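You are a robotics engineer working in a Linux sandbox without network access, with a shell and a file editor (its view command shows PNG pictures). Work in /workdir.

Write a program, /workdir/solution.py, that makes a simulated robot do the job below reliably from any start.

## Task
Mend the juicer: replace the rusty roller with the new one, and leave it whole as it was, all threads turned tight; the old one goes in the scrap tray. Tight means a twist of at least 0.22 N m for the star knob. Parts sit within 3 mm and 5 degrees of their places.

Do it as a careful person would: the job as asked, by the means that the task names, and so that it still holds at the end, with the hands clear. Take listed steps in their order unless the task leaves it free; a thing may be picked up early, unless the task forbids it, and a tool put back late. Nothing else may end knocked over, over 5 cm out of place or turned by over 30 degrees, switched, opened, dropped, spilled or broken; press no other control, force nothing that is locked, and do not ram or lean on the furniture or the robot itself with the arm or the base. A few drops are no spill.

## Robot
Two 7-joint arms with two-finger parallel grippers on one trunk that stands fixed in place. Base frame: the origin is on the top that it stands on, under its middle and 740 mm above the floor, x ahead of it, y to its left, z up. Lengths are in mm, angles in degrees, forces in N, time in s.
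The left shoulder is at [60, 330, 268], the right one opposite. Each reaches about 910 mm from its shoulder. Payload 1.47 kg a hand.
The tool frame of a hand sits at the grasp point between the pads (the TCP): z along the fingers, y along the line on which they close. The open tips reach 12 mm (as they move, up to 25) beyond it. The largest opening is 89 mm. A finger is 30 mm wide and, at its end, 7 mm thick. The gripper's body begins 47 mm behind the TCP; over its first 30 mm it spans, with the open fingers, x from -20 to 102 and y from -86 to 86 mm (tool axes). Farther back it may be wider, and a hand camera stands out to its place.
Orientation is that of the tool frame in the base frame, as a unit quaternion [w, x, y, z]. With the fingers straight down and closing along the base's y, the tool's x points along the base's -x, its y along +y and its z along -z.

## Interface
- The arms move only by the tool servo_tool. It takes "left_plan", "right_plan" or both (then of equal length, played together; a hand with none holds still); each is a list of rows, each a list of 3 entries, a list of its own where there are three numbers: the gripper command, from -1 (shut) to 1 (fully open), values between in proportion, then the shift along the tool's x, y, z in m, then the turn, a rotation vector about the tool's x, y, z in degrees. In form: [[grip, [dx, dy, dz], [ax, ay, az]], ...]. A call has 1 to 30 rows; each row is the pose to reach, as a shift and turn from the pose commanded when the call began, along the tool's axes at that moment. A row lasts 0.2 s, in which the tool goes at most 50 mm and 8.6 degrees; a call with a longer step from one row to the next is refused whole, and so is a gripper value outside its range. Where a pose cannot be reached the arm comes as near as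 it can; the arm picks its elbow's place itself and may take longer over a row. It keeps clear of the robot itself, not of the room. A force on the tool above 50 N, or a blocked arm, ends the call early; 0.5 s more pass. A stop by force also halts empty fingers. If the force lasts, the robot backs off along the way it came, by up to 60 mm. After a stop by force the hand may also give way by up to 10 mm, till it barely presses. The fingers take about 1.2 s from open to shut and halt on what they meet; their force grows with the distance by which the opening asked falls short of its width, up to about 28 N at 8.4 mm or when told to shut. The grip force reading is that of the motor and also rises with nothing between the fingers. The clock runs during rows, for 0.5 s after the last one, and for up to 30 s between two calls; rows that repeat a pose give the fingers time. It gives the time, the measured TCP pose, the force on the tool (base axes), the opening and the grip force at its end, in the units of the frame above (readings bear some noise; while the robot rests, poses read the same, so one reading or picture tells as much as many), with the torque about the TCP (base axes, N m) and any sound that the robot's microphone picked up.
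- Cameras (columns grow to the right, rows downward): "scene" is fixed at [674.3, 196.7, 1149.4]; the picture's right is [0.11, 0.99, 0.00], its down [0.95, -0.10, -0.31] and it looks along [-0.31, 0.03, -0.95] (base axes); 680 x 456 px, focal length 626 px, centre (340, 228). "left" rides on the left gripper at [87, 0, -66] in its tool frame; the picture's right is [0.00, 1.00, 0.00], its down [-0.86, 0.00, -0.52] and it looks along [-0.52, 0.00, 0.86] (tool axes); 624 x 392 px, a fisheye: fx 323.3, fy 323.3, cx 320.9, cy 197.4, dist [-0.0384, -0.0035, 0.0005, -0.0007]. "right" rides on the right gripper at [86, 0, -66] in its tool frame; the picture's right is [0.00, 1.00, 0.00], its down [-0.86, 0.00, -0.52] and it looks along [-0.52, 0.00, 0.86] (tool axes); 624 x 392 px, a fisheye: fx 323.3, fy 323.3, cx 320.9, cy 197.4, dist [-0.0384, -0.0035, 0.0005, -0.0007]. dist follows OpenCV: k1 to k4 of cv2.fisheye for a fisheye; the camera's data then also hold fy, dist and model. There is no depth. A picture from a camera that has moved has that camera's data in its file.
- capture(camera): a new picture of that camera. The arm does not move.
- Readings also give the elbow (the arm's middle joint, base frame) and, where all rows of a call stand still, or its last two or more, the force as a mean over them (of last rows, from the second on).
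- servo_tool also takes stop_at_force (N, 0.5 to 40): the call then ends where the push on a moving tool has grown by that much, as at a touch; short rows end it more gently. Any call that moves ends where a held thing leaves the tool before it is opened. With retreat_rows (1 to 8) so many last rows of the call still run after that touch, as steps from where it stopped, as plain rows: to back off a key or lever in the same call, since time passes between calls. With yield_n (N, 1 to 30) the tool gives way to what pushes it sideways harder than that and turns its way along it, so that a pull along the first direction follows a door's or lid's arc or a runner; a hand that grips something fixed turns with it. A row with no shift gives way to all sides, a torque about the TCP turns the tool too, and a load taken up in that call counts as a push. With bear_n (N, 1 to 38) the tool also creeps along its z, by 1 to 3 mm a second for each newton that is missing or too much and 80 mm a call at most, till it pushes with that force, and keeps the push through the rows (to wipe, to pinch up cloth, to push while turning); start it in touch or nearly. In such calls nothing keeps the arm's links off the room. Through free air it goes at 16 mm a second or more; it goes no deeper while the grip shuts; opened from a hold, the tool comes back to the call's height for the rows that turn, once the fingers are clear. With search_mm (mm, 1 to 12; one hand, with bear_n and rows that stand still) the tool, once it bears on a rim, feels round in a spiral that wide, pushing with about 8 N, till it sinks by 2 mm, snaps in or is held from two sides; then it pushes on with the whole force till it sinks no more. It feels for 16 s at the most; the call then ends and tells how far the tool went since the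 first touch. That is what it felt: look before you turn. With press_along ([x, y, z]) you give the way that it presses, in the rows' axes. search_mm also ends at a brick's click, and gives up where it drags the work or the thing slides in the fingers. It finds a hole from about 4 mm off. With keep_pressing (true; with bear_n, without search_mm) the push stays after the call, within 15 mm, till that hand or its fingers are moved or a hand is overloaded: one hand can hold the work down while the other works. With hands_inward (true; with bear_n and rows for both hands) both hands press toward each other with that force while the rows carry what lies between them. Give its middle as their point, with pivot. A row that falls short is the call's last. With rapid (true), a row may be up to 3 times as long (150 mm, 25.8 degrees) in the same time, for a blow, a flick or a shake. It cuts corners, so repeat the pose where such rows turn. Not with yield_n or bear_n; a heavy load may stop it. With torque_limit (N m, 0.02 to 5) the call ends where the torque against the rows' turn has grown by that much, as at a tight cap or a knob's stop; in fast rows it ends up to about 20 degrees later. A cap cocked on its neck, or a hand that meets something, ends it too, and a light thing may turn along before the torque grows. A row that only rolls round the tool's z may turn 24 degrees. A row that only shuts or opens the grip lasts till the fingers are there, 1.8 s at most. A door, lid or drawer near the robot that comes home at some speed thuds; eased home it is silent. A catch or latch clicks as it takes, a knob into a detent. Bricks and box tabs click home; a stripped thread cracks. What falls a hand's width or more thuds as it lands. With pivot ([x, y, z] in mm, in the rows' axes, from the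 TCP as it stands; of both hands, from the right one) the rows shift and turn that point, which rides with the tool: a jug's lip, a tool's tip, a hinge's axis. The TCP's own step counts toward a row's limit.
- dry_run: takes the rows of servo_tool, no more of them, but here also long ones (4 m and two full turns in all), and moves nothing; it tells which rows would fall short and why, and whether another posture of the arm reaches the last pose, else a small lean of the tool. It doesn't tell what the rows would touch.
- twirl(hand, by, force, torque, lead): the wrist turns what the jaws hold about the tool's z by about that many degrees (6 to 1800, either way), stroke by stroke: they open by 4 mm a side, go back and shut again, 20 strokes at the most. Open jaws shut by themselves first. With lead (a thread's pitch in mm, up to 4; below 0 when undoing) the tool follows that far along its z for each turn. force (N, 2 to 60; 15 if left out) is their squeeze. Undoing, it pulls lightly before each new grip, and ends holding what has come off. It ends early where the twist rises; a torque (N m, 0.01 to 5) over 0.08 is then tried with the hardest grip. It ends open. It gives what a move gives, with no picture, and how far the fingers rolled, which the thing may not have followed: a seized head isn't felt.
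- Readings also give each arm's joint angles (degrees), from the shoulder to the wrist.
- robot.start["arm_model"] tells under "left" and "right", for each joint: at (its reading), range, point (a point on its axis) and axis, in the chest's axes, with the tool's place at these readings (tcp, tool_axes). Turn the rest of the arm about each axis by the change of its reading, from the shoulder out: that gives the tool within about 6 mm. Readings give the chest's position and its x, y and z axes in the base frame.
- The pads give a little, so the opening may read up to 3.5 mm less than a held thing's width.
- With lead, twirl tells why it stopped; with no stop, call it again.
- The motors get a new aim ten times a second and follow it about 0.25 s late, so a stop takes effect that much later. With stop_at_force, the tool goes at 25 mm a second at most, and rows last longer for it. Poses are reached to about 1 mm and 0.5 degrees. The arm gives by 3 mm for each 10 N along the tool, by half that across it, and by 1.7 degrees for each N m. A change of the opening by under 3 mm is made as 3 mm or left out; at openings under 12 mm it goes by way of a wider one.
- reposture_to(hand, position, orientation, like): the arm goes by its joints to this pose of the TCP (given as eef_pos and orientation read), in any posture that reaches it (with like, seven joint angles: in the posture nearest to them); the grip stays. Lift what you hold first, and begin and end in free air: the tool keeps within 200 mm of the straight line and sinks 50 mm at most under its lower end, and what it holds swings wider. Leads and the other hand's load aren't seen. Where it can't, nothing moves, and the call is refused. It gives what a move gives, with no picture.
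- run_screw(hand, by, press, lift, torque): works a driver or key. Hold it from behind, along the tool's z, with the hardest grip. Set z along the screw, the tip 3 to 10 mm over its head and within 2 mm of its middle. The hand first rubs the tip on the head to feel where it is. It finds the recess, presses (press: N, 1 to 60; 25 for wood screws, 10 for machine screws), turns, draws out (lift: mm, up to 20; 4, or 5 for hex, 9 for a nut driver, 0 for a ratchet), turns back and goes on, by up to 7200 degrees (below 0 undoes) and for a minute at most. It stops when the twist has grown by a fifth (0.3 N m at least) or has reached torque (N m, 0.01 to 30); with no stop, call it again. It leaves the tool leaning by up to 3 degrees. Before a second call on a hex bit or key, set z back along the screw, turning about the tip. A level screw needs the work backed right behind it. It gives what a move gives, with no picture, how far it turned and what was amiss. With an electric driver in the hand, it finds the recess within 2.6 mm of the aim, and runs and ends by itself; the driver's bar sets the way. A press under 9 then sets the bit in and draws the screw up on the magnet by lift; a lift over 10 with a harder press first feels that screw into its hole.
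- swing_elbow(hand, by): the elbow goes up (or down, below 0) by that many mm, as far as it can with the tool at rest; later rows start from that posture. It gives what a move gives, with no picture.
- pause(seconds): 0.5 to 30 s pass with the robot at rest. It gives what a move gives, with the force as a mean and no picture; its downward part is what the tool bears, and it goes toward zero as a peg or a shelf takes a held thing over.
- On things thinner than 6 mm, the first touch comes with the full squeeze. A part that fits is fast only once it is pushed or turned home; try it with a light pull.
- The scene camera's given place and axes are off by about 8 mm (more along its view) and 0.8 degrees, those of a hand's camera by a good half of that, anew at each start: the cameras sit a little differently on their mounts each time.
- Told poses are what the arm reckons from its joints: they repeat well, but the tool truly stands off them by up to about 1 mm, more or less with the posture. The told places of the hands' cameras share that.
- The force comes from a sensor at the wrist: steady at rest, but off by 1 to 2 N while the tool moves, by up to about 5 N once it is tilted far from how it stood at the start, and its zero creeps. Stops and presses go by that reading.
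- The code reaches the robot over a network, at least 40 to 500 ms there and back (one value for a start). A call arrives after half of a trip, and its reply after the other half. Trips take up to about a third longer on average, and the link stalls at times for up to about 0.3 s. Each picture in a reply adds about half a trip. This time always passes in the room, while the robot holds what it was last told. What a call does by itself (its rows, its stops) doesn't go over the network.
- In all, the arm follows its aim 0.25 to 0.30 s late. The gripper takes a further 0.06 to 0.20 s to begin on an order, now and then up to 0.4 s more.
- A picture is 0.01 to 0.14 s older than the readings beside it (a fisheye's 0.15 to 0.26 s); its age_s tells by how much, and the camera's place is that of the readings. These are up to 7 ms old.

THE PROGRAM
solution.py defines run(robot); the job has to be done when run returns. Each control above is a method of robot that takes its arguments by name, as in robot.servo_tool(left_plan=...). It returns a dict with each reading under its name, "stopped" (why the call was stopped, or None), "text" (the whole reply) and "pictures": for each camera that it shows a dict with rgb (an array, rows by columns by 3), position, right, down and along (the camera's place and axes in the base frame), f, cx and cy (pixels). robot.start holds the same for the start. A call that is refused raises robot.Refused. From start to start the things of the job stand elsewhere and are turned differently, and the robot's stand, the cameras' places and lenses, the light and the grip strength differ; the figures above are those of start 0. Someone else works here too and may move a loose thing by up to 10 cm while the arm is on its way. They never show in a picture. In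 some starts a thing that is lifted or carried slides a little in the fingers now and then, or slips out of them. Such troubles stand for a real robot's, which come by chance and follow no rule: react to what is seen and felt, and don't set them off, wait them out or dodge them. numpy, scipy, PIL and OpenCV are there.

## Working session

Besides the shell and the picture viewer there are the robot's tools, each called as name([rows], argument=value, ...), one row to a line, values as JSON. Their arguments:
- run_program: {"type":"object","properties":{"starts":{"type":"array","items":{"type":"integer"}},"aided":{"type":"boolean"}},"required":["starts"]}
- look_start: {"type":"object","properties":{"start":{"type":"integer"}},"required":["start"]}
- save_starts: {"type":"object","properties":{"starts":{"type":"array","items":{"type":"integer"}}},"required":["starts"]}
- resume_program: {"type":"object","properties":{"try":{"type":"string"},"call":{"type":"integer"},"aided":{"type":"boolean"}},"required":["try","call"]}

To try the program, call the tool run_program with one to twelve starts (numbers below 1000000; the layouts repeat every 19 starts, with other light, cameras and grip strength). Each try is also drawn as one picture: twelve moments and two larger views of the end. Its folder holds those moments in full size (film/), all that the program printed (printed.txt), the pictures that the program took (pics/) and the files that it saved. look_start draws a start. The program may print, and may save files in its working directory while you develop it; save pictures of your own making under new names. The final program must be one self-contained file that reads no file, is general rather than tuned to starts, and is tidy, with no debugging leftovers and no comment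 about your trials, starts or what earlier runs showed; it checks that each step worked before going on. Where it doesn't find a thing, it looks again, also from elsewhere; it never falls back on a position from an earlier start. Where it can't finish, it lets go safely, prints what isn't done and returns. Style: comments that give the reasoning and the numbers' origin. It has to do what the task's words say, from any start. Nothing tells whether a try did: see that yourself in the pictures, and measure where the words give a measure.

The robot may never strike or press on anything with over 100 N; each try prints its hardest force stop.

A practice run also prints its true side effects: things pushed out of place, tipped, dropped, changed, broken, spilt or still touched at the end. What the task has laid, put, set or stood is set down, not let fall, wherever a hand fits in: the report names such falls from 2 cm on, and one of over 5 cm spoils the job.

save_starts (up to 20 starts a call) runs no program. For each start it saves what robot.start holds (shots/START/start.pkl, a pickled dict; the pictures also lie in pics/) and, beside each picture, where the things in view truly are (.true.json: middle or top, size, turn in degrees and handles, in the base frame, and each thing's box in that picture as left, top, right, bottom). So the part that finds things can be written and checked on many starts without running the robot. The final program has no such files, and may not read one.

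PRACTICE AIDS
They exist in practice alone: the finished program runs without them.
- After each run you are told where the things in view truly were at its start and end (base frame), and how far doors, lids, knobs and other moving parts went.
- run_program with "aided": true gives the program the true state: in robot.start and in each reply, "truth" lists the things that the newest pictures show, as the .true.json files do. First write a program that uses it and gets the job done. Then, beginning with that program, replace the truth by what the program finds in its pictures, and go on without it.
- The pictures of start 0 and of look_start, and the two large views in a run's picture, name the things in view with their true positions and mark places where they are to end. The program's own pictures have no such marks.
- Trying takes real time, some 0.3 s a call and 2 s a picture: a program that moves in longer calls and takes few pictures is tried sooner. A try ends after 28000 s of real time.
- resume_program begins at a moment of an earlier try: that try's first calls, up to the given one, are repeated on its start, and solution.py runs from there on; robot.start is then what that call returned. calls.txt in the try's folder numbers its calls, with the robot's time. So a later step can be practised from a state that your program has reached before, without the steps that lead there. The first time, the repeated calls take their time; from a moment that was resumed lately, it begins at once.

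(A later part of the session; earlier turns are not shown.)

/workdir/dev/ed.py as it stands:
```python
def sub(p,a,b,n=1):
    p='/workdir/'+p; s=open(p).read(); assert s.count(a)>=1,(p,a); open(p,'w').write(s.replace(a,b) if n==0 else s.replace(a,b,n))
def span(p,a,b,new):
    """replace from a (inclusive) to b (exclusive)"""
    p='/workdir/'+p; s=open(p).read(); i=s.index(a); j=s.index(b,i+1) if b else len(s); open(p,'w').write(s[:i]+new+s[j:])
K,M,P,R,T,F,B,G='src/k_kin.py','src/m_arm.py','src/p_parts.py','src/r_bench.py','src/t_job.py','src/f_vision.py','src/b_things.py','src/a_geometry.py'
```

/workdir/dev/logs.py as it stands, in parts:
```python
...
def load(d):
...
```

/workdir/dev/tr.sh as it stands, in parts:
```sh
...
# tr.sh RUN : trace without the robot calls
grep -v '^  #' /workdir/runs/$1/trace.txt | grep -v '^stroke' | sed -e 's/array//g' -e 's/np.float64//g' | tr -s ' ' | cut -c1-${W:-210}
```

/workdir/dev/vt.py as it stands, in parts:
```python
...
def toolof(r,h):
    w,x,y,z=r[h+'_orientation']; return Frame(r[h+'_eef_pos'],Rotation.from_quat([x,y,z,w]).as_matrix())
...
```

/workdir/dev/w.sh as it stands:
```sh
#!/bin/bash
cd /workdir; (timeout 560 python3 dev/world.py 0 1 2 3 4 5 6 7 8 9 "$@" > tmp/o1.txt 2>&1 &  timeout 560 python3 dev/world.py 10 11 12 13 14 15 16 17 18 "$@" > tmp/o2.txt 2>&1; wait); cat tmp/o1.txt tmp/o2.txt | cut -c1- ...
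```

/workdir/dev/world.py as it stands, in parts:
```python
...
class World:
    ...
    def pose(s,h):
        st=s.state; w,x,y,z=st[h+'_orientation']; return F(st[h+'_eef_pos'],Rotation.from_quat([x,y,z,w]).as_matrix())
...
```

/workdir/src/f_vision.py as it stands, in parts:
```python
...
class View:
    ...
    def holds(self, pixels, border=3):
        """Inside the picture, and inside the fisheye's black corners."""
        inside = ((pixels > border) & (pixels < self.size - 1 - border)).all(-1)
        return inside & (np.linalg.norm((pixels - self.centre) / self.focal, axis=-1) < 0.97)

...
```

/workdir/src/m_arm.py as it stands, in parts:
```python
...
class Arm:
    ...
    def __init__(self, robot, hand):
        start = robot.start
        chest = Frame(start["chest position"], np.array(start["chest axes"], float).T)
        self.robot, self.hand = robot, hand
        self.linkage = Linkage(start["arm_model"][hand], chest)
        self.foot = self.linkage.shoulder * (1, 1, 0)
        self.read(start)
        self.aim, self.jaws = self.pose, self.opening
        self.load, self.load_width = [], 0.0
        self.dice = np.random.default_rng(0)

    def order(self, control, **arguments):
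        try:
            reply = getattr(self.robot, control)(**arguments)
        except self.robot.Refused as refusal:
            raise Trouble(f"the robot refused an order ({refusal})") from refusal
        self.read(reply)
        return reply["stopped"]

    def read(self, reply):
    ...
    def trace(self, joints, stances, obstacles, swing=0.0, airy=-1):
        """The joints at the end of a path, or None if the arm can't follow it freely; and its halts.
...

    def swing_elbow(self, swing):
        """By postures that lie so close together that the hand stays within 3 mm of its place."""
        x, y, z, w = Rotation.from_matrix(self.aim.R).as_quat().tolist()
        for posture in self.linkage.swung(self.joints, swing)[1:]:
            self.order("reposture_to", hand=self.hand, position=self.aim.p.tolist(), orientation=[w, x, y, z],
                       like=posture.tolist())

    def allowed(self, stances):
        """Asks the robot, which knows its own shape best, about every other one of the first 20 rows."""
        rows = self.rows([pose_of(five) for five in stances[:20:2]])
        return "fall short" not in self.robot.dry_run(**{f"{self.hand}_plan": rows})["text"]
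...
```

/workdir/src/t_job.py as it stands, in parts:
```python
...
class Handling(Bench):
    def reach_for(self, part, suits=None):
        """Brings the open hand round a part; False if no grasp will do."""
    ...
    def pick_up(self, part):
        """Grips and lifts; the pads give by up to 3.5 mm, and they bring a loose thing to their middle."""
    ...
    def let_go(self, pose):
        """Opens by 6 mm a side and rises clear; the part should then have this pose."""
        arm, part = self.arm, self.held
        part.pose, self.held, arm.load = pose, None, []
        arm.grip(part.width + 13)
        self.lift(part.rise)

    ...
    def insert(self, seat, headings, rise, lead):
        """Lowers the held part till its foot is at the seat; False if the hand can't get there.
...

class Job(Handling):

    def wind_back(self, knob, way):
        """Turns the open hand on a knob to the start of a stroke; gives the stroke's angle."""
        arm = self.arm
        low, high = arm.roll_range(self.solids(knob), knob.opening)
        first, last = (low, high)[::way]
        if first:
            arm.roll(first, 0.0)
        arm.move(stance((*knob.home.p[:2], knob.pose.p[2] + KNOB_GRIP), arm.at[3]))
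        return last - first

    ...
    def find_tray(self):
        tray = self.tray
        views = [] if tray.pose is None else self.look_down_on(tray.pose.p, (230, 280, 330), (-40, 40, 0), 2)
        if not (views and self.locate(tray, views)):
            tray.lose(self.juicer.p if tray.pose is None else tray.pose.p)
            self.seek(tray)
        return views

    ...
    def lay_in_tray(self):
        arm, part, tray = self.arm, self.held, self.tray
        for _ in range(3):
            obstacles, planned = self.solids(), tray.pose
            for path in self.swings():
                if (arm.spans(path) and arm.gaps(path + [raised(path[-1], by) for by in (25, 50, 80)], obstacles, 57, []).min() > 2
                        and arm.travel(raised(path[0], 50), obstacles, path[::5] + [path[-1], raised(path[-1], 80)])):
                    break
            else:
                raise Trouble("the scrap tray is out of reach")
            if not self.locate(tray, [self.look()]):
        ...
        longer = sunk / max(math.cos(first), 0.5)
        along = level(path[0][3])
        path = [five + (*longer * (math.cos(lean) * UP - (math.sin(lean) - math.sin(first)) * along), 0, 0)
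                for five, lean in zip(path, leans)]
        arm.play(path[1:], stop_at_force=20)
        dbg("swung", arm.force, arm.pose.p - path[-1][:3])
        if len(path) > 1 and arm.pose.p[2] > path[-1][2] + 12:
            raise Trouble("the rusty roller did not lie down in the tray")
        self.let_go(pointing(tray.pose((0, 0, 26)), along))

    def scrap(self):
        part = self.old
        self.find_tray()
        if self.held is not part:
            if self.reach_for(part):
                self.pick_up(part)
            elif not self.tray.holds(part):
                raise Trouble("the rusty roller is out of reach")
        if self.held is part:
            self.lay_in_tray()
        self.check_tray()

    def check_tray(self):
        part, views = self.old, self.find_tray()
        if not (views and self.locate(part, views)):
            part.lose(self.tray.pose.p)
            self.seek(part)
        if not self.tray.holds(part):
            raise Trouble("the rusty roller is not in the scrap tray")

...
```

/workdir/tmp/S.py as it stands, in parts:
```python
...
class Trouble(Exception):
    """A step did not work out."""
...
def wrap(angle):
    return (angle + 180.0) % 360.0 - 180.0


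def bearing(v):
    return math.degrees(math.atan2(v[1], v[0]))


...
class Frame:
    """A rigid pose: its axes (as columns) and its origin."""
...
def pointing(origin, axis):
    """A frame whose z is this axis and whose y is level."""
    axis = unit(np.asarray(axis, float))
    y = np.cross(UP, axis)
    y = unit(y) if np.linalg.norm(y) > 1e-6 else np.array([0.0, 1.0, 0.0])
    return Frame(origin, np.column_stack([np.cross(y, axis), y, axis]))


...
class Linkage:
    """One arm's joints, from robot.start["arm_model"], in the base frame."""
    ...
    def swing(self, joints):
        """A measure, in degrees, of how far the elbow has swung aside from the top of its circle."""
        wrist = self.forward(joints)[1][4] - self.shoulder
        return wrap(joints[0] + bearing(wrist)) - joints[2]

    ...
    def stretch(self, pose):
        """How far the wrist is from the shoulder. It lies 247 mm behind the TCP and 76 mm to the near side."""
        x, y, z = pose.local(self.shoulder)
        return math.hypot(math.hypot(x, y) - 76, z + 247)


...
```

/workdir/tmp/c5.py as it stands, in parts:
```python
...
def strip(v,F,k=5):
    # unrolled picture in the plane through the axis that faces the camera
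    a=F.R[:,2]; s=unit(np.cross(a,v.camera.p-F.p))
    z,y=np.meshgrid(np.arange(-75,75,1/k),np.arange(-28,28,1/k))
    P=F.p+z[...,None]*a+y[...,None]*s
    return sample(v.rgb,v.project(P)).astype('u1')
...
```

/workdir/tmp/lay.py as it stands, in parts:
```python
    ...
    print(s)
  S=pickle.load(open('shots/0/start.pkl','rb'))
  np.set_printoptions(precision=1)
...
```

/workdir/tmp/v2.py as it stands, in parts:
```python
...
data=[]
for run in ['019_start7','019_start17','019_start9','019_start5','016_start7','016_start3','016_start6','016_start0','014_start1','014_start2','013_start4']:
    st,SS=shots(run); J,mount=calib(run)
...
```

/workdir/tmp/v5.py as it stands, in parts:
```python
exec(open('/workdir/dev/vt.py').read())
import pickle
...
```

```bash
cd /workdir && python3 - <<'EOF'
import sys; sys.path.insert(0,'dev')
exec(open('dev/vt.py').read())
L=load('019_start9'); st=L[0][2]; K=Linkage(st['arm_model']['right'],Frame(st['chest position'],np.array(st['chest axes']).T))
for n in (225,227,229,230,263,264,266,303):
    name,k,rep,_=L[n]; P=toolof(rep,'right'); q=np.array(rep['right_joint angles'])
    print(n,name,q.round(),round(K.stretch(P)),round(K.swing(q)),rep['stopped'],[l[:260] for l in rep['text'].split('\n') if not l.startswith(('left','right_','t:','chest','truth'))])
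import re
for r in sorted(glob.glob('runs/01[3-9]*/trace.txt')):
    for l in open(r):
        if ' SHORT' in l and 'swing_elbow' not in l: print(r[5:16],re.sub(r' F=.* q=',' q=',l)[:200].strip())
EOF
```

```text
225 servo_tool [ 36. -48.  47. 172.  21.  56. 102.] 180 77 stopped in row 18 (right hand): the force on the tool changed by as much as was asked; the commanded pose now lies on the row's line, as far along as the tool got ["right joints allow a turn about the tool's z of: [30.0, -350.0]", "stopped in row 18 (right hand): the force on the tool changed by as much as was asked; the commanded pose now lies on the row's line, as far along as the tool got"]
227 servo_tool [ 28. -31.  67. 167.  22.  43. 116.] 205 56 None ["right joints allow a turn about the tool's z of: [50.0, -320.0]"]
229 servo_tool [ 38. -46.  52. 163.  21.  62. 110.] 224 83 None ["right joints allow a turn about the tool's z of: [110.0, -360.0]"]
230 servo_tool [ 38. -54.  40. 152.  14.  81. 105.] 282 95 None ["right joints allow a turn about the tool's z of: [120.0, -360.0]"]
263 servo_tool [-11. -97.  66. 158.  71. 108.   9.] 212 6 None ["right joints allow a turn about the tool's z of: [170.0, -290.0]"]
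264 servo_tool [  -2. -107.   64.  164.   70.  114.   60.] 179 27 None ["right joints allow a turn about the tool's z of: [110.0, 0.0]"]
266 servo_tool [  -2. -107.   64.  164.   70.  114.   60.] 179 26 None ["right hand out of reach, approached as far as the arm can: row 1 (row 1: the arm would meet the robot's body; short by 5.0 mm and 0.0 degrees)", "right joints allow a turn about the tool's z of: [110.0, 0.0]"]
303 reposture_to [ 43. -40.  41. 173.  20.  48. -73.] 174 88 None []
013_start13 #1 t=1.9 mend/survey/raise_elbow l n=0 {'by': 200} p=[374.9 420.4 399.9] h=180.0 ti=0.0 q=[-53 -31  25 114  13  95 150] SHORT
013_start13 #2 t=3.0 mend/survey/raise_elbow r n=0 {'by': 200} p=[319.9  18.4 437.2] h=179.9 ti=0.0 q=[  48   -5    5   88    0   97 -127] SHORT
013_start4/ #1 t=1.8 mend/survey/raise_elbow l n=0 {'by': 200} p=[389.  -42.9 321.6] h=180.0 ti=0.0 q=[  43    4    6   97    0   79 -131] SHORT
013_start4/ #2 t=3.0 mend/survey/raise_elbow r n=0 {'by': 200} p=[ 436.9 -462.4  374.2] h=180.0 ti=0.0 q=[-56 -17  30 108   9  87 153] SHORT
014_start0/ #1 t=1.8 mend/survey/raise_elbow l n=0 {'by': 200} p=[348.1 434.5 345.2] h=-179.9 ti=0.2 q=[-32 -34   9 128   5  86 155] SHORT
014_start0/ #2 t=3.5 mend/survey/raise_elbow r n=0 {'by': 200} p=[ 549.6 -330.1  356.6] h=180.0 ti=0.0 q=[ -70    9   76   93   -9   85 -174] SHORT
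014_start1/ #1 t=1.9 mend/survey/raise_elbow l n=0 {'by': 200} p=[329.2 429.7 391.5] h=-179.9 ti=0.0 q=[-43 -37  14 121   8  95 149] SHORT
014_start1/ #2 t=3.1 mend/survey/raise_elbow r n=0 {'by': 200} p=[390.3  31.4 420.4] h=-179.9 ti=0.0 q=[  39    6   10   78   -1   96 -132] SHORT
014_start10 #1 t=1.7 mend/survey/raise_elbow l n=0 {'by': 200} p=[318.9 -26.9 391.3] h=180.0 ti=-0.1 q=[  45   -6    8   97    1   89 -127] SHORT
014_start10 #2 t=3.3 mend/survey/raise_elbow r n=0 {'by': 200} p=[ 398.2 -512.3  364.7] h=179.9 ti=0.0 q=[-32 -18   3 112   1  85 151] SHORT
014_start14 #1 t=1.8 mend/survey/raise_elbow l n=0 {'by': 200} p=[462.5  -8.1 363.6] h=180.0 ti=0.0 q=[  32   10    9   82   -2   88 -139] SHORT
014_start14 #2 t=3.2 mend/survey/raise_elbow r n=0 {'by': 200} p=[ 400.3 -424.1  376.6] h=179.9 ti=0.0 q=[-40 -25  18 115   8  89 157] SHORT
014_start2/ #1 t=1.8 mend/survey/raise_elbow l n=0 {'by': 200} p=[418.1 441.9 440.5] h=180.0 ti=-0.1 q=[-63 -21  34  98  12  99 151] SHORT
014_start2/ #2 t=2.7 mend/survey/raise_elbow r n=0 {'by': 200} p=[391.6   0.6 412.2] h=-179.9 ti=0.0 q=[  41    0    4   86    0   94 -135] SHORT
014_start3/ #1 t=1.9 mend/survey/raise_elbow l n=0 {'by': 200} p=[283.1 411.5 442.3] h=180.0 ti=-0.0 q=[-44 -42  12 115   8 106 147] SHORT
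014_start3/ #2 t=2.9 mend/survey/raise_elbow r n=0 {'by': 200} p=[318.4  32.9 428.7] h=179.9 ti=0.1 q=[  50   -3    4   87    0   96 -126] SHORT
014_start4/ #1 t=1.7 mend/survey/raise_elbow l n=0 {'by': 200} p=[389.  -42.9 321.6] h=180.0 ti=0.0 q=[  43    4    6   97    0   79 -131] SHORT
014_start4/ #2 t=2.9 mend/survey/raise_elbow r n=0 {'by': 200} p=[ 436.9 -462.4  374.2] h=180.0 ti=0.0 q=[-56 -17  30 108   9  87 153] SHORT
014_start6/ #1 t=1.6 mend/survey/raise_elbow l n=0 {'by': 200} p=[462.7 -10.4 344.9] h=180.0 ti=0.0 q=[  31   10   11   85   -2   84 -138] SHORT
014_start6/ #2 t=2.8 mend/survey/raise_elbow r n=0 {'by': 200} p=[ 331.1 -500.3  359.4] h=-180.0 ti=0.1 q=[-35 -30   2 123   1  87 147] SHORT
015_start1/ #1 t=1.9 survey/raise_elbow l n=0 {'by': 200} p=[329.3 429.7 391.5] h=-179.9 ti=0.0 q=[-43 -37  14 121   8  95 149] SHORT
015_start1/ #2 t=3.2 survey/raise_elbow r n=0 {'by': 200} p=[390.3  31.4 420.4] h=-179.9 ti=0.0 q=[  39    6   10   78   -1   96 -132] SHORT
015_start4/ #1 t=1.7 survey/raise_elbow l n=0 {'by': 200} p=[389.  -42.9 321.6] h=180.0 ti=0.0 q=[  43    4    6   97    0   79 -131] SHORT
015_start4/ #2 t=2.8 survey/raise_elbow r n=0 {'by': 200} p=[ 436.9 -462.4  374.2] h=180.0 ti=0.0 q=[-56 -17  30 108   9  87 153] SHORT
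019_start9/ #266  t=480.6 scrap/reach_for/descend/feel r n=10 {'stop_at_force': 5.0} p=[ 125.6 -112.2  117.7] h=-45.6 ti=-0.2 q=[  -2 -107   64  164   70  114   60] SHORT
```

```bash
cd /workdir && python3 - <<'EOF'
import sys; sys.path.insert(0,'dev')
from ed import *
sub(K,"return wrap(joints[0] + bearing(wrist)) - joints[2]","return wrap(joints[0] - np.sign(self.axes[0][2]) * bearing(wrist)) - joints[2]")
sub(M,'''            self.order("reposture_to", hand=self.hand, position=self.aim.p.tolist(), orientation=[w, x, y, z],
                       like=posture.tolist())
''','''            try:
                self.order("reposture_to", hand=self.hand, position=self.aim.p.tolist(), orientation=[w, x, y, z],
                           like=posture.tolist())
            except Trouble:
                return
''')
sub(M,'''"""By postures that lie so close together that the hand stays within 3 mm of its place."""''','''"""As far as the robot will, by postures so close together that the hand stays within 3 mm."""''')
span(T,"    def scrap(self):","    def check_tray(",'''    def scrap(self):
        """A roller that has fallen into the tray is taken up again and laid there, if it can be."""
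        part = self.old
        self.find_tray()
        if self.held is not part and not (self.laid and self.tray.holds(part)):
            if self.reach_for(part):
                self.pick_up(part)
            elif not self.tray.holds(part):
                raise Trouble("the rusty roller is out of reach")
        if self.held is part:
            self.lay_in_tray()
        self.check_tray()

''')
sub(T,'''        self.let_go(pointing(tray.pose((0, 0, 26)), along))''','''        self.laid = True
        self.let_go(pointing(tray.pose((0, 0, 26)), along))''')
sub(T,'''        arm, part, tray = self.arm, self.held, self.tray
''','''        arm, part, tray, self.laid = self.arm, self.held, self.tray, False
''')
sub(T,'''class Job(Handling):

''','''class Job(Handling):
    laid = False  # whether the rusty roller was set down in the tray

''')
import pickle,numpy as np
s=pickle.load(open('shots/0/start.pkl','rb'))
for h in('left','right'): print(np.array(s['arm_model'][h]['axis'])[0], s['arm_model'][h]['range'])
EOF
dev/w.sh
```

```text
[ 0.  0. -1.] [[-175.0, 175.0], [-116.0, 118.0], [-175.0, 175.0], [-3.0, 181.0], [-175.0, 175.0], [-95.0, 178.0], [-175.0, 175.0]]
[0. 0. 1.] [[-175.0, 175.0], [-116.0, 118.0], [-175.0, 175.0], [-3.0, 181.0], [-175.0, 175.0], [-95.0, 178.0], [-175.0, 175.0]]
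0 0 DONE ok t=879 cpu=14 rep=79,2.0,55 worst=3.5  
1 0 DONE ok t=816 cpu=18 rep=52,1.7,29 worst=3.6  
2 0 DONE ok t=758 cpu=10 rep=35,2.9,33 worst=1.7  
3 0 DONE ok t=802 cpu=10 rep=56,1.5,33 worst=3.3  
4 0 DONE ok t=777 cpu=10 rep=51,1.9,32 worst=3.7  
5 0 DONE ok t=786 cpu=10 rep=54,2.0,32 worst=2.8  
6 0 DONE ok t=768 cpu=10 rep=48,1.6,31 worst=3.9  
7 0 DONE ok t=828 cpu=17 rep=62,2.0,36 worst=3.9  
8 0 DONE ok t=800 cpu=12 rep=49,2.2,33 worst=3.7  
9 0 DONE ok t=804 cpu=12 rep=50,2.4,31 worst=3.1  
10 0 DONE ok t=774 cpu=10 rep=50,2.0,31 worst=3.7  
11 0 DONE ok t=787 cpu=10 rep=58,1.5,32 worst=3.1  
12 0 DONE ok t=752 cpu=10 rep=36,2.0,32 worst=4.0  
13 0 DONE ok t=753 cpu=10 rep=37,2.1,34 worst=3.7  
14 0 DONE ok t=772 cpu=10 rep=46,2.3,31 worst=4.0  
15 0 DONE ok t=773 cpu=10 rep=46,1.7,30 worst=4.0  
16 0 DONE ok t=773 cpu=10 rep=49,1.6,32 worst=4.0  
17 0 DONE ok t=812 cpu=16 rep=50,2.0,32 worst=4.0  
18 0 DONE ok t=807 cpu=12 rep=50,2.0,32 worst=4.0  
```

```bash
cd /workdir && dev/w.sh slip=0.7 mover=0.02 jitter=3 seed=1 | sed 's/np.float64//g'
```

```text
0 1 DONE ok t=1011 cpu=21 rep=104,2.0,56 worst=2.8  ['move new roller [227.6 -77.4  62. ]', 'drop star knob [ 29.6 114.1  27. ] z-1', 'move star knob [-179.4 -196.1    0. ]', 'move star knob [-246.1 -180.8    0. ]', 'move star knob [-210.2 -125.2    0. ]', 'mo
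1 1 DONE ok t=1028 cpu=24 rep=79,1.7,36 worst=3.0  ['move new roller [ 274.5 -110.6   62. ]', 'move new roller [233.5 -69.2  62. ]', 'move star knob [-57.6 115.3   0. ]', 'drop rusty roller [-211.6  118.1   22. ] z0', 'drop star knob [ 77.3 160.6  27. ] z-1', 
2 1 DONE ok t=766 cpu=10 rep=38,2.9,31 worst=3.9  ['move new roller [269.1 -48.2  62. ]', 'move star knob [154.9 199.2   0. ]']
3 1 FAILED putting the rusty roller in the scrap tray: the scrap tray is out of reach NOT OK t=805 cpu=13 rep=74,1.6,39 worst=3.0  ['move new roller [-86.4 143.2  62. ]', 'drop star knob [ 90.1 129.2  27. ] z-1', 'move star knob [196.1 115.6  17. ]', 'move sta
     TROUBLE the thing slipped out of the fingers ['<lambda>', 'take_off', 'stand_up', 'park', 'go_above', 'travel', 'move', 'play', 'call'] 
     TROUBLE the thing slipped out of the fingers ['scrap', 'lay_in_tray', 'travel', 'move', 'play', 'call'] 
     TROUBLE the scrap tray is out of reach ['scrap', 'lay_in_tray'] 
     TROUBLE the thing slipped out of the fingers ['put_down', 'park', 'go_above', 'travel', 'move', 'play', 'call']
4 1 DONE ok t=1091 cpu=22 rep=91,1.9,43 worst=3.0  ['move new roller [ 31.6 178.5  62. ]', 'drop star knob [-69.4 165.4  27. ] z-1', 'move new roller [ 88.8 218.2  62. ]', 'move star knob [-38.3 207.4  17. ]', 'drop new roller [ 53.4 127.6  22. ] z0', 'drop ch
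5 1 FAILED putting the rusty roller in the scrap tray: the rusty roller is out of reach NOT OK t=574 cpu=13 rep=57,2.0,33 worst=3.8  ['move new roller [181.   99.1  41. ]', 'drop star knob [-38.9  85.4  17. ] z0', 'drop cheek plate [  59.2 -131.4    0. ] z1', 
     TROUBLE the thing slipped out of the fingers ['<lambda>', 'take_off', 'stand_up', 'park', 'go_above', 'travel', 'move', 'play', 'call'] 
     TROUBLE the thing slipped out of the fingers ['lift_plate', 'park', 'go_above', 'travel', 'move', 'play', 'call'] 
     TROUBLE the thing slipped out of the fingers ['scrap', 'lay_in_tray', 'travel', 'move', 'play', 'call'] 
     TROUBLE the rusty roller is out of reach ['scrap']
6 1 FAILED putting the rusty roller in the scrap tray: the rusty roller is out of reach NOT OK t=895 cpu=27 rep=101,1.6,38 worst=3.0  ['move new roller [ 276.9 -178.3   62. ]', 'drop star knob [ 22.7 -93.8  27. ] z-1', 'move star knob [ 131.1 -192.6   17. ]', 
     TROUBLE the thing slipped out of the fingers ['<lambda>', 'take_off', 'stand_up', 'park', 'go_above', 'travel', 'move', 'play', 'call'] 
     TROUBLE a star knob could not be stood up ['<lambda>', 'take_off', 'stand_up'] 
     TROUBLE the thing slipped out of the fingers ['scrap', 'lay_in_tray', 'travel', 'move', 'play', 'call'] 
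     TROUBLE the rusty roller is out of reach ['scrap']
7 1 DONE ok t=1219 cpu=73 rep=132,2.0,36 worst=3.4  ['move new roller [281.5 180.7  22. ]', 'drop rusty roller [ 49.  102.6  22. ] z0', 'drop rusty roller [103.4 112.3  22. ] z0', 'drop new roller [257.8 122.5  22. ] z0', 'drop new roller [ 151.8 -118.9   22. 
8 1 FAILED putting the rusty roller in the scrap tray: the scrap tray is out of reach NOT OK t=568 cpu=11 rep=44,2.2,32 worst=4.0  ['move new roller [297.7 185.3  22. ]', 'drop rusty roller [-240.6  142.9   22. ] z0', 'move star knob [-43.2 102.5   0. ]'] 
     TROUBLE the thing slipped out of the fingers ['scrap', 'lay_in_tray', 'travel', 'move', 'play', 'call'] 
     TROUBLE the scrap tray is out of reach ['scrap', 'lay_in_tray']
9 1 FAILED putting the rusty roller in the scrap tray: the scrap tray is out of reach NOT OK t=566 cpu=11 rep=48,2.0,31 worst=4.0  ['move new roller [ 358.9 -114.6   22. ]', 'drop rusty roller [-268.5  122.2   22. ] z0', 'drop rusty roller [-107.6  148.8   22.
     TROUBLE the thing slipped out of the fingers ['scrap', 'lay_in_tray', 'travel', 'move', 'play', 'call'] 
     TROUBLE the scrap tray is out of reach ['scrap', 'lay_in_tray'] 
     TROUBLE the thing slipped out of the fingers ['put_down', 'park', 'go_above', 'travel', 'move', 'play', 'call']
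10 1 DONE ok t=972 cpu=13 rep=87,2.0,56 worst=3.0  ['move new roller [ 383.6 -130.9   62. ]', 'drop star knob [ -9.3 145.6  27. ] z-1', 'move star knob [ 23.1 190.7  17. ]', 'move star knob [-24.4 177.7   0. ]', 'drop cheek plate [  48.8 -141.1    0. ] z1', 'm
11 1 DONE ok t=849 cpu=11 rep=58,1.5,31 worst=3.5  ['move new roller [ 192.7 -217.1   62. ]', 'drop rusty roller [117.  124.3  22. ] z0', 'move star knob [187.8 118.7   0. ]', 'move star knob [243.8 139.3   0. ]', 'move star knob [285.4 155.3   0. ]', 'move st
12 1 DONE ok t=1402 cpu=23 rep=93,1.9,35 worst=2.7  ['move new roller [300.9 -92.8  62. ]', 'drop star knob [-26.9 111.   27. ] z-1', 'drop cheek plate [-114.8 -171.6    0. ] z1', 'drop cheek plate [ -95.9 -146.     0. ] z1', 'move star knob [-140.9  216.4    
13 1 DONE ok t=755 cpu=10 rep=35,1.7,34 worst=3.9  ['move new roller [113.8 118.8  62. ]', 'move star knob [-85.2 199.7   0. ]']
14 1 DONE ok t=1206 cpu=25 rep=118,2.3,37 worst=-17.5 hand take/reach_for/descend/feel/play ['move new roller [  36.4 -200.9   62. ]', 'drop star knob [ 89.9 -99.3  27. ] z-1', 'move star knob [ 135.6 -102.3    0. ]', 'drop star knob [-120.4  128.3   27. ] z-1
15 1 DONE ok t=1047 cpu=21 rep=72,1.7,39 worst=3.0  ['move new roller [110.4 152.4  62. ]', 'drop star knob [-122.1  134.    27. ] z-1', 'move star knob [-142.9  211.8   17. ]', 'move new roller [ 72.7 128.   62. ]', 'drop rusty roller [-208.8  -87.2   22. ] z
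16 1 DONE ok t=1097 cpu=23 rep=98,1.6,45 worst=3.0  ['move new roller [ 81.4 146.1  62. ]', 'drop star knob [-142.5  142.    27. ] z-1', 'move star knob [-108.   207.6    0. ]', 'drop star knob [157.  143.9  27. ] z-1', 'drop star knob [162.8 139.7  27. ] z-1'
17 1 DONE ok t=867 cpu=37 rep=53,1.6,52 worst=3.9  ['move new roller [ 249.6 -116.9   22. ]', 'drop cheek plate [-138.1 -201.6    0. ] z1', 'move star knob [ 99.4 216.    0. ]', 'move star knob [166.  200.7   0. ]', 'move star knob [130.2 145.2   0. ]']
18 1 FAILED taking off the second star knob: a star knob is out of reach NOT OK t=320 cpu=43 rep=44,2.0,56 worst=3.0  ['move new roller [ -81.6 -196.7   62. ]', 'drop star knob [-206.  -149.2   27. ] z-1', 'move star knob [-243.9 -119.1   17. ]'] 
     TROUBLE the thing slipped out of the fingers ['<lambda>', 'take_off', 'stand_up', 'park', 'go_above', 'travel', 'move', 'play', 'call'] 
     TROUBLE a star knob is out of reach ['<lambda>', 'take_off']
```

```bash
cd /workdir; wc -l src/*.py dev/*.py; cat src/0_head.py src/a_geometry.py src/b_things.py
```

```text
    21 src/0_head.py
   172 src/a_geometry.py
    76 src/b_things.py
   258 src/f_vision.py
    69 src/k_kin.py
   368 src/m_arm.py
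   224 src/p_parts.py
   207 src/r_bench.py
   567 src/t_job.py
    26 dev/e1.py
    30 dev/e2.py
    43 dev/e3.py
    41 dev/e4.py
    26 dev/e5.py
    26 dev/e6.py
    19 dev/e7.py
     6 dev/ed.py
    31 dev/fake.py
    29 dev/logs.py
    44 dev/rec.py
    41 dev/refine.py
    54 dev/survey.py
    44 dev/vt.py
   192 dev/world.py
    59 dev/xlib.py
  2673 total
"""Mend the cane juicer: swap its rusty roller for the new one.

Lengths are in mm, angles in degrees, forces in N, torques in N m.
"""

import itertools
import math

import cv2
import numpy as np
from scipy.spatial.transform import Rotation


class Trouble(Exception):
    """A step did not work out."""


class Lost(Trouble):
    """The thing that was held has left the fingers."""


# ---------------------------------------------------------------------------
# Geometry
# ---------------------------------------------------------------------------

UP = np.array([0.0, 0.0, 1.0])


def unit(v):
    return v / np.linalg.norm(v)


def wrap(angle):
    return (angle + 180.0) % 360.0 - 180.0


def bearing(v):
    return math.degrees(math.atan2(v[1], v[0]))


def level(angle):
    """The level unit vector with this bearing."""
    return np.array([math.cos(math.radians(angle)), math.sin(math.radians(angle)), 0.0])


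def turn(axis, angle):
    x, y, z = axis
    cross = np.array([[0.0, -z, y], [z, 0.0, -x], [-y, x, 0.0]])
    a = math.radians(angle)
    return np.eye(3) + math.sin(a) * cross + (1.0 - math.cos(a)) * cross @ cross


def turn_vector(matrix):
    return Rotation.from_matrix(matrix).as_rotvec(degrees=True)


class Frame:
    """A rigid pose: its axes (as columns) and its origin."""

    def __init__(self, origin=(0.0, 0.0, 0.0), axes=None):
        self.p = np.array(origin, float)
        self.R = np.eye(3) if axes is None else np.array(axes, float)

    def __call__(self, points):
        return np.asarray(points, float) @ self.R.T + self.p

    def __mul__(self, other):
        return Frame(self(other.p), self.R @ other.R)

    def local(self, points):
        return (np.asarray(points, float) - self.p) @ self.R

    def inverse(self):
        return Frame(-self.R.T @ self.p, self.R.T)

    def shifted(self, by):
        return Frame(self.p + by, self.R)

    def nudged(self, six):
        """Shifted by six[:3] mm and turned by six[3:] degrees, in its own axes."""
        return self * Frame(six[:3], Rotation.from_rotvec(six[3:], degrees=True).as_matrix())

    @property
    def yaw(self):
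        return bearing(self.R[:, 0])


HALF_TURN = Frame(axes=np.diag([1.0, -1.0, -1.0]))


def upright(origin, yaw=0.0):
    return Frame(origin, turn(UP, yaw))


def pointing(origin, axis):
    """A frame whose z is this axis and whose y is level."""
    axis = unit(np.asarray(axis, float))
    y = np.cross(UP, axis)
    y = unit(y) if np.linalg.norm(y) > 1e-6 else np.array([0.0, 1.0, 0.0])
    return Frame(origin, np.column_stack([np.cross(y, axis), y, axis]))


def hand_pose(point, heading, tilt=0.0):
    """The tool with its fingers down and its camera toward this bearing.

    A tilt about the closing line raises the camera's side.
    """
    x = level(heading)
    axes = np.column_stack([x, np.cross(-UP, x), -UP])
    return Frame(point, axes @ turn((0.0, 1.0, 0.0), tilt))


def heading_of(pose):
    return bearing(np.cross(pose.R[:, 1], -UP))


def tilt_of(pose):
    return math.degrees(math.atan2(pose.R[:, 2] @ level(heading_of(pose)), -pose.R[2, 2]))


class Solid:
    """A box, or a cylinder along its own z, with the name of its paint."""

    def __init__(self, frame, half, is_round, paint):
        self.frame, self.half = frame, np.array(half, float)
        self.is_round, self.paint = is_round, paint

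    def placed(self, frame):
        return Solid(frame * self.frame, self.half, self.is_round, self.paint)

    @property
    def lowest(self):
        x, y, z = np.abs(self.frame.R[2]) * self.half
        return self.frame.p[2] - z - (math.hypot(x, y) if self.is_round else x + y)

    def distance(self, points):
        """How far the points lie outside the surface (below zero inside)."""
        q = np.abs(self.frame.local(points))
        if self.is_round:
            q = np.stack([np.hypot(q[..., 0], q[..., 1]), q[..., 2]], -1) - self.half[1:]
        else:
            q = q - self.half
        return np.linalg.norm(np.maximum(q, 0.0), axis=-1) + np.minimum(q.max(-1), 0.0)

    def depth(self, eye, rays):
        """How far each unit ray from the eye goes till it enters (inf for a miss)."""
        out = np.full(len(rays), np.inf)
        to = self.frame.p - eye
        slack = to @ to - self.half @ self.half
        near = np.flatnonzero(rays @ to > math.sqrt(slack)) if slack > 0 else np.arange(len(rays))
        o, d = self.frame.local(eye), rays[near] @ self.frame.R + 1e-9
        first, second = (-self.half - o) / d, (self.half - o) / d
        enter, leave = np.minimum(first, second).max(1), np.maximum(first, second).min(1)
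        if self.is_round:
            a, b = (d[:, :2] ** 2).sum(1), d[:, :2] @ o[:2]
            square = b * b - a * (o[:2] @ o[:2] - self.half[0] ** 2)
            root = np.sqrt(np.maximum(square, 0.0))
            enter = np.maximum(enter, (-b - root) / a)
            leave = np.where(square > 0, np.minimum(leave, (root - b) / a), -1.0)
        hit = (enter < leave) & (leave > 0)
        out[near[hit]] = np.maximum(enter[hit], 0.0)
        return out


def box(xs, ys, zs, paint):
    spans = np.array([xs, ys, zs], float)
    return Solid(Frame(spans.mean(1)), np.ptp(spans, axis=1) / 2, False, paint)


def post(x, y, radius, zs, paint):
    return Solid(Frame((x, y, np.mean(zs))), (radius, radius, np.ptp(zs) / 2), True, paint)


def rod(a, b, radius, paint):
    a, b = np.asarray(a, float), np.asarray(b, float)
    half = (radius, radius, np.linalg.norm(b - a) / 2)
    return Solid(pointing((a + b) / 2, b - a), half, True, paint)


def placed(solids, frame):
    return [solid.placed(frame) for solid in solids]


def lowest(solids):
    return min(solid.lowest for solid in solids)


def clearance(solids, points, radii=0.0):
    """For each ball, the gap to the nearest of the solids."""
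    gaps = np.full(np.shape(points)[:-1], 1e4)
    for solid in solids:
        gaps = np.minimum(gaps, solid.distance(points))
    return gaps - radii


# ---------------------------------------------------------------------------
# The things, as measured in calibrated pictures and by touch
# ---------------------------------------------------------------------------

# The juicer's frame lies on the bench midway between the studs, x along the
# machine and y away from the label. Edges of the paint "unsure" aren't fitted.
STUDS = ((-84.0, 0.0), (84.0, 0.0))
BUSHES = ((23.5, -13.6), (-23.5, -13.6), (0.0, 27.1))
BED_TOP, ROLLER_SEAT, PLATE_SEAT, KNOB_SEAT, STUD_TOP = 43.0, 82.0, 123.0, 131.0, 143.0

BED = [box((-100, 100), (-43, 56), (35, BED_TOP), "green"),
       box((-110, -60), (-49.5, 62.5), (0, 35), "brown"),
       box((60, 110), (-49.5, 62.5), (0, 35), "brown")]
BED += [post(x, y, 10.5, (BED_TOP, BED_TOP + 0.1), "brass") for x, y in BUSHES]
BED += [post(x, y, 7, (BED_TOP, BED_TOP + 0.2), "unsure") for x, y in BUSHES]
FITTINGS = [box((-60, 60), (-43, 56), (0, 35), "unsure"), box((-134, 134), (-5, 18), (0, 3), "unsure")]
FITTINGS += [post(x, y, 9, (BED_TOP, PLATE_SEAT), "unsure") for x, y in STUDS]
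FITTINGS += [post(x, y, 4, (PLATE_SEAT, STUD_TOP), "unsure") for x, y in STUDS]

# The plate's frame is on its underside, between the stud holes.
HANDLE_Y = 6.5
PLATE = [box((-100, 100), (-43, 56), (0, 8), "green"),
         box((-33, 33), (HANDLE_Y - 6.5, HANDLE_Y + 6.5), (32, 43), "black"),
         box((-31.5, -22.5), (HANDLE_Y - 5.5, HANDLE_Y + 5.5), (8, 32), "black"),
         box((22.5, 31.5), (HANDLE_Y - 5.5, HANDLE_Y + 5.5), (8, 32), "black")]
PLATE_MARKS = [box((-45.2, 45.2), (-40.7, -27.4), (8, 8.1), "paper")]
PLATE_MARKS += [post(x, y, 10.5, (8, 8.1), "brass") for x, y in BUSHES]
PLATE_MARKS += [post(x, y, 7, (8, 8.2), "unsure") for x, y in BUSHES]

# The knob's frame is under its sleeve, KNOB_GRIP below the TCP of a hand that
# turns it. Its thread is six turns of 1 mm.
KNOB_GRIP, THREAD = 30.0, 6.0
KNOB = [post(0, 0, 17.5, (14.5, 27), "black"), post(0, 0, 9, (0, 14.5), "brass")]
STAR = [post(0, 0, 15.4, (14.5, 26.6), "black"), KNOB[1]]
STAR += [post(*10.3 * level(angle)[:2], 7.1, (14.5, 25.9), "black") for angle in range(30, 360, 60)]

PIN = 23.0  # how far a roller's pins stand out of its body


def roller(side="unsure", ends="unsure"):
    """A roller about its middle, z along its axis."""
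    return [post(0, 0, 22, (-39, 39), side), post(0, 0, 6, (-62, 62), side),
            post(0, 0, 21.9, (-39.1, 39.1), ends)]


TRAY = [box((-90, 90), (-55, 55), (0, 4), "blue")]
TRAY += [box((x - 1.5, x + 1.5), (-55, 55), (0, 36), "blue") for x in (-88.5, 88.5)]
TRAY += [box((-90, 90), (y - 1.5, y + 1.5), (0, 36), "blue") for y in (-53.5, 53.5)]

# The block with a hole, in which a roller can stand.
BLOCK_TOP = 26.0
BLOCK = [box((-30, 30), (-30, 30), (0, BLOCK_TOP), "brown"), post(0, 0, 8, (26, 26.1), "hole"),
         box((-54, 54), (-11, 11), (0, 3), "unsure")]

# The leaflet's frame is the middle of its front edge; it leans back over its foot.
LEAFLET = [box((-210, 210), (0, 297), (-2, 0), "paper").placed(Frame(axes=turn((1, 0, 0), 63))),
           box((-210, 210), (2, 193), (0, 2), "unsure"), box((-210, 210), (135, 193), (0, 200), "unsure")]

# Heights from which to look for a fallen thing: on the block, the bed, the plate, the pins.
FLOORS = (22.0, BED_TOP, 80.0, 110.0, KNOB_SEAT, STUD_TOP + 2)

# The mast between the two arms, in the base frame.
MAST = [post(0, 0, 50, (0, 92), "unsure"), box((-125, 73), (-28, 28), (90, 106), "unsure"),
        rod((-8, 0, 100), (-190, 0, 800), 24, "unsure")]

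# The juicer is screwed to its bench, so the walls and the wall shelf with its
# brackets have their places in the juicer's frame.
BENCH = ((-700, 700), (-325, 535))
ROOM = [box(*BENCH, (-40, 0), "wood"),
        box((-1000, 1500), (550, 700), (-100, 1500), "unsure"),
        box((-1000, -875), (-1000, 700), (-100, 1500), "unsure"),
        box((-470, 440), (410, 550), (670, 715), "unsure"),
        box((-365, -325), (410, 550), (570, 715), "unsure"),
        box((300, 340), (410, 550), (570, 715), "unsure")]
```

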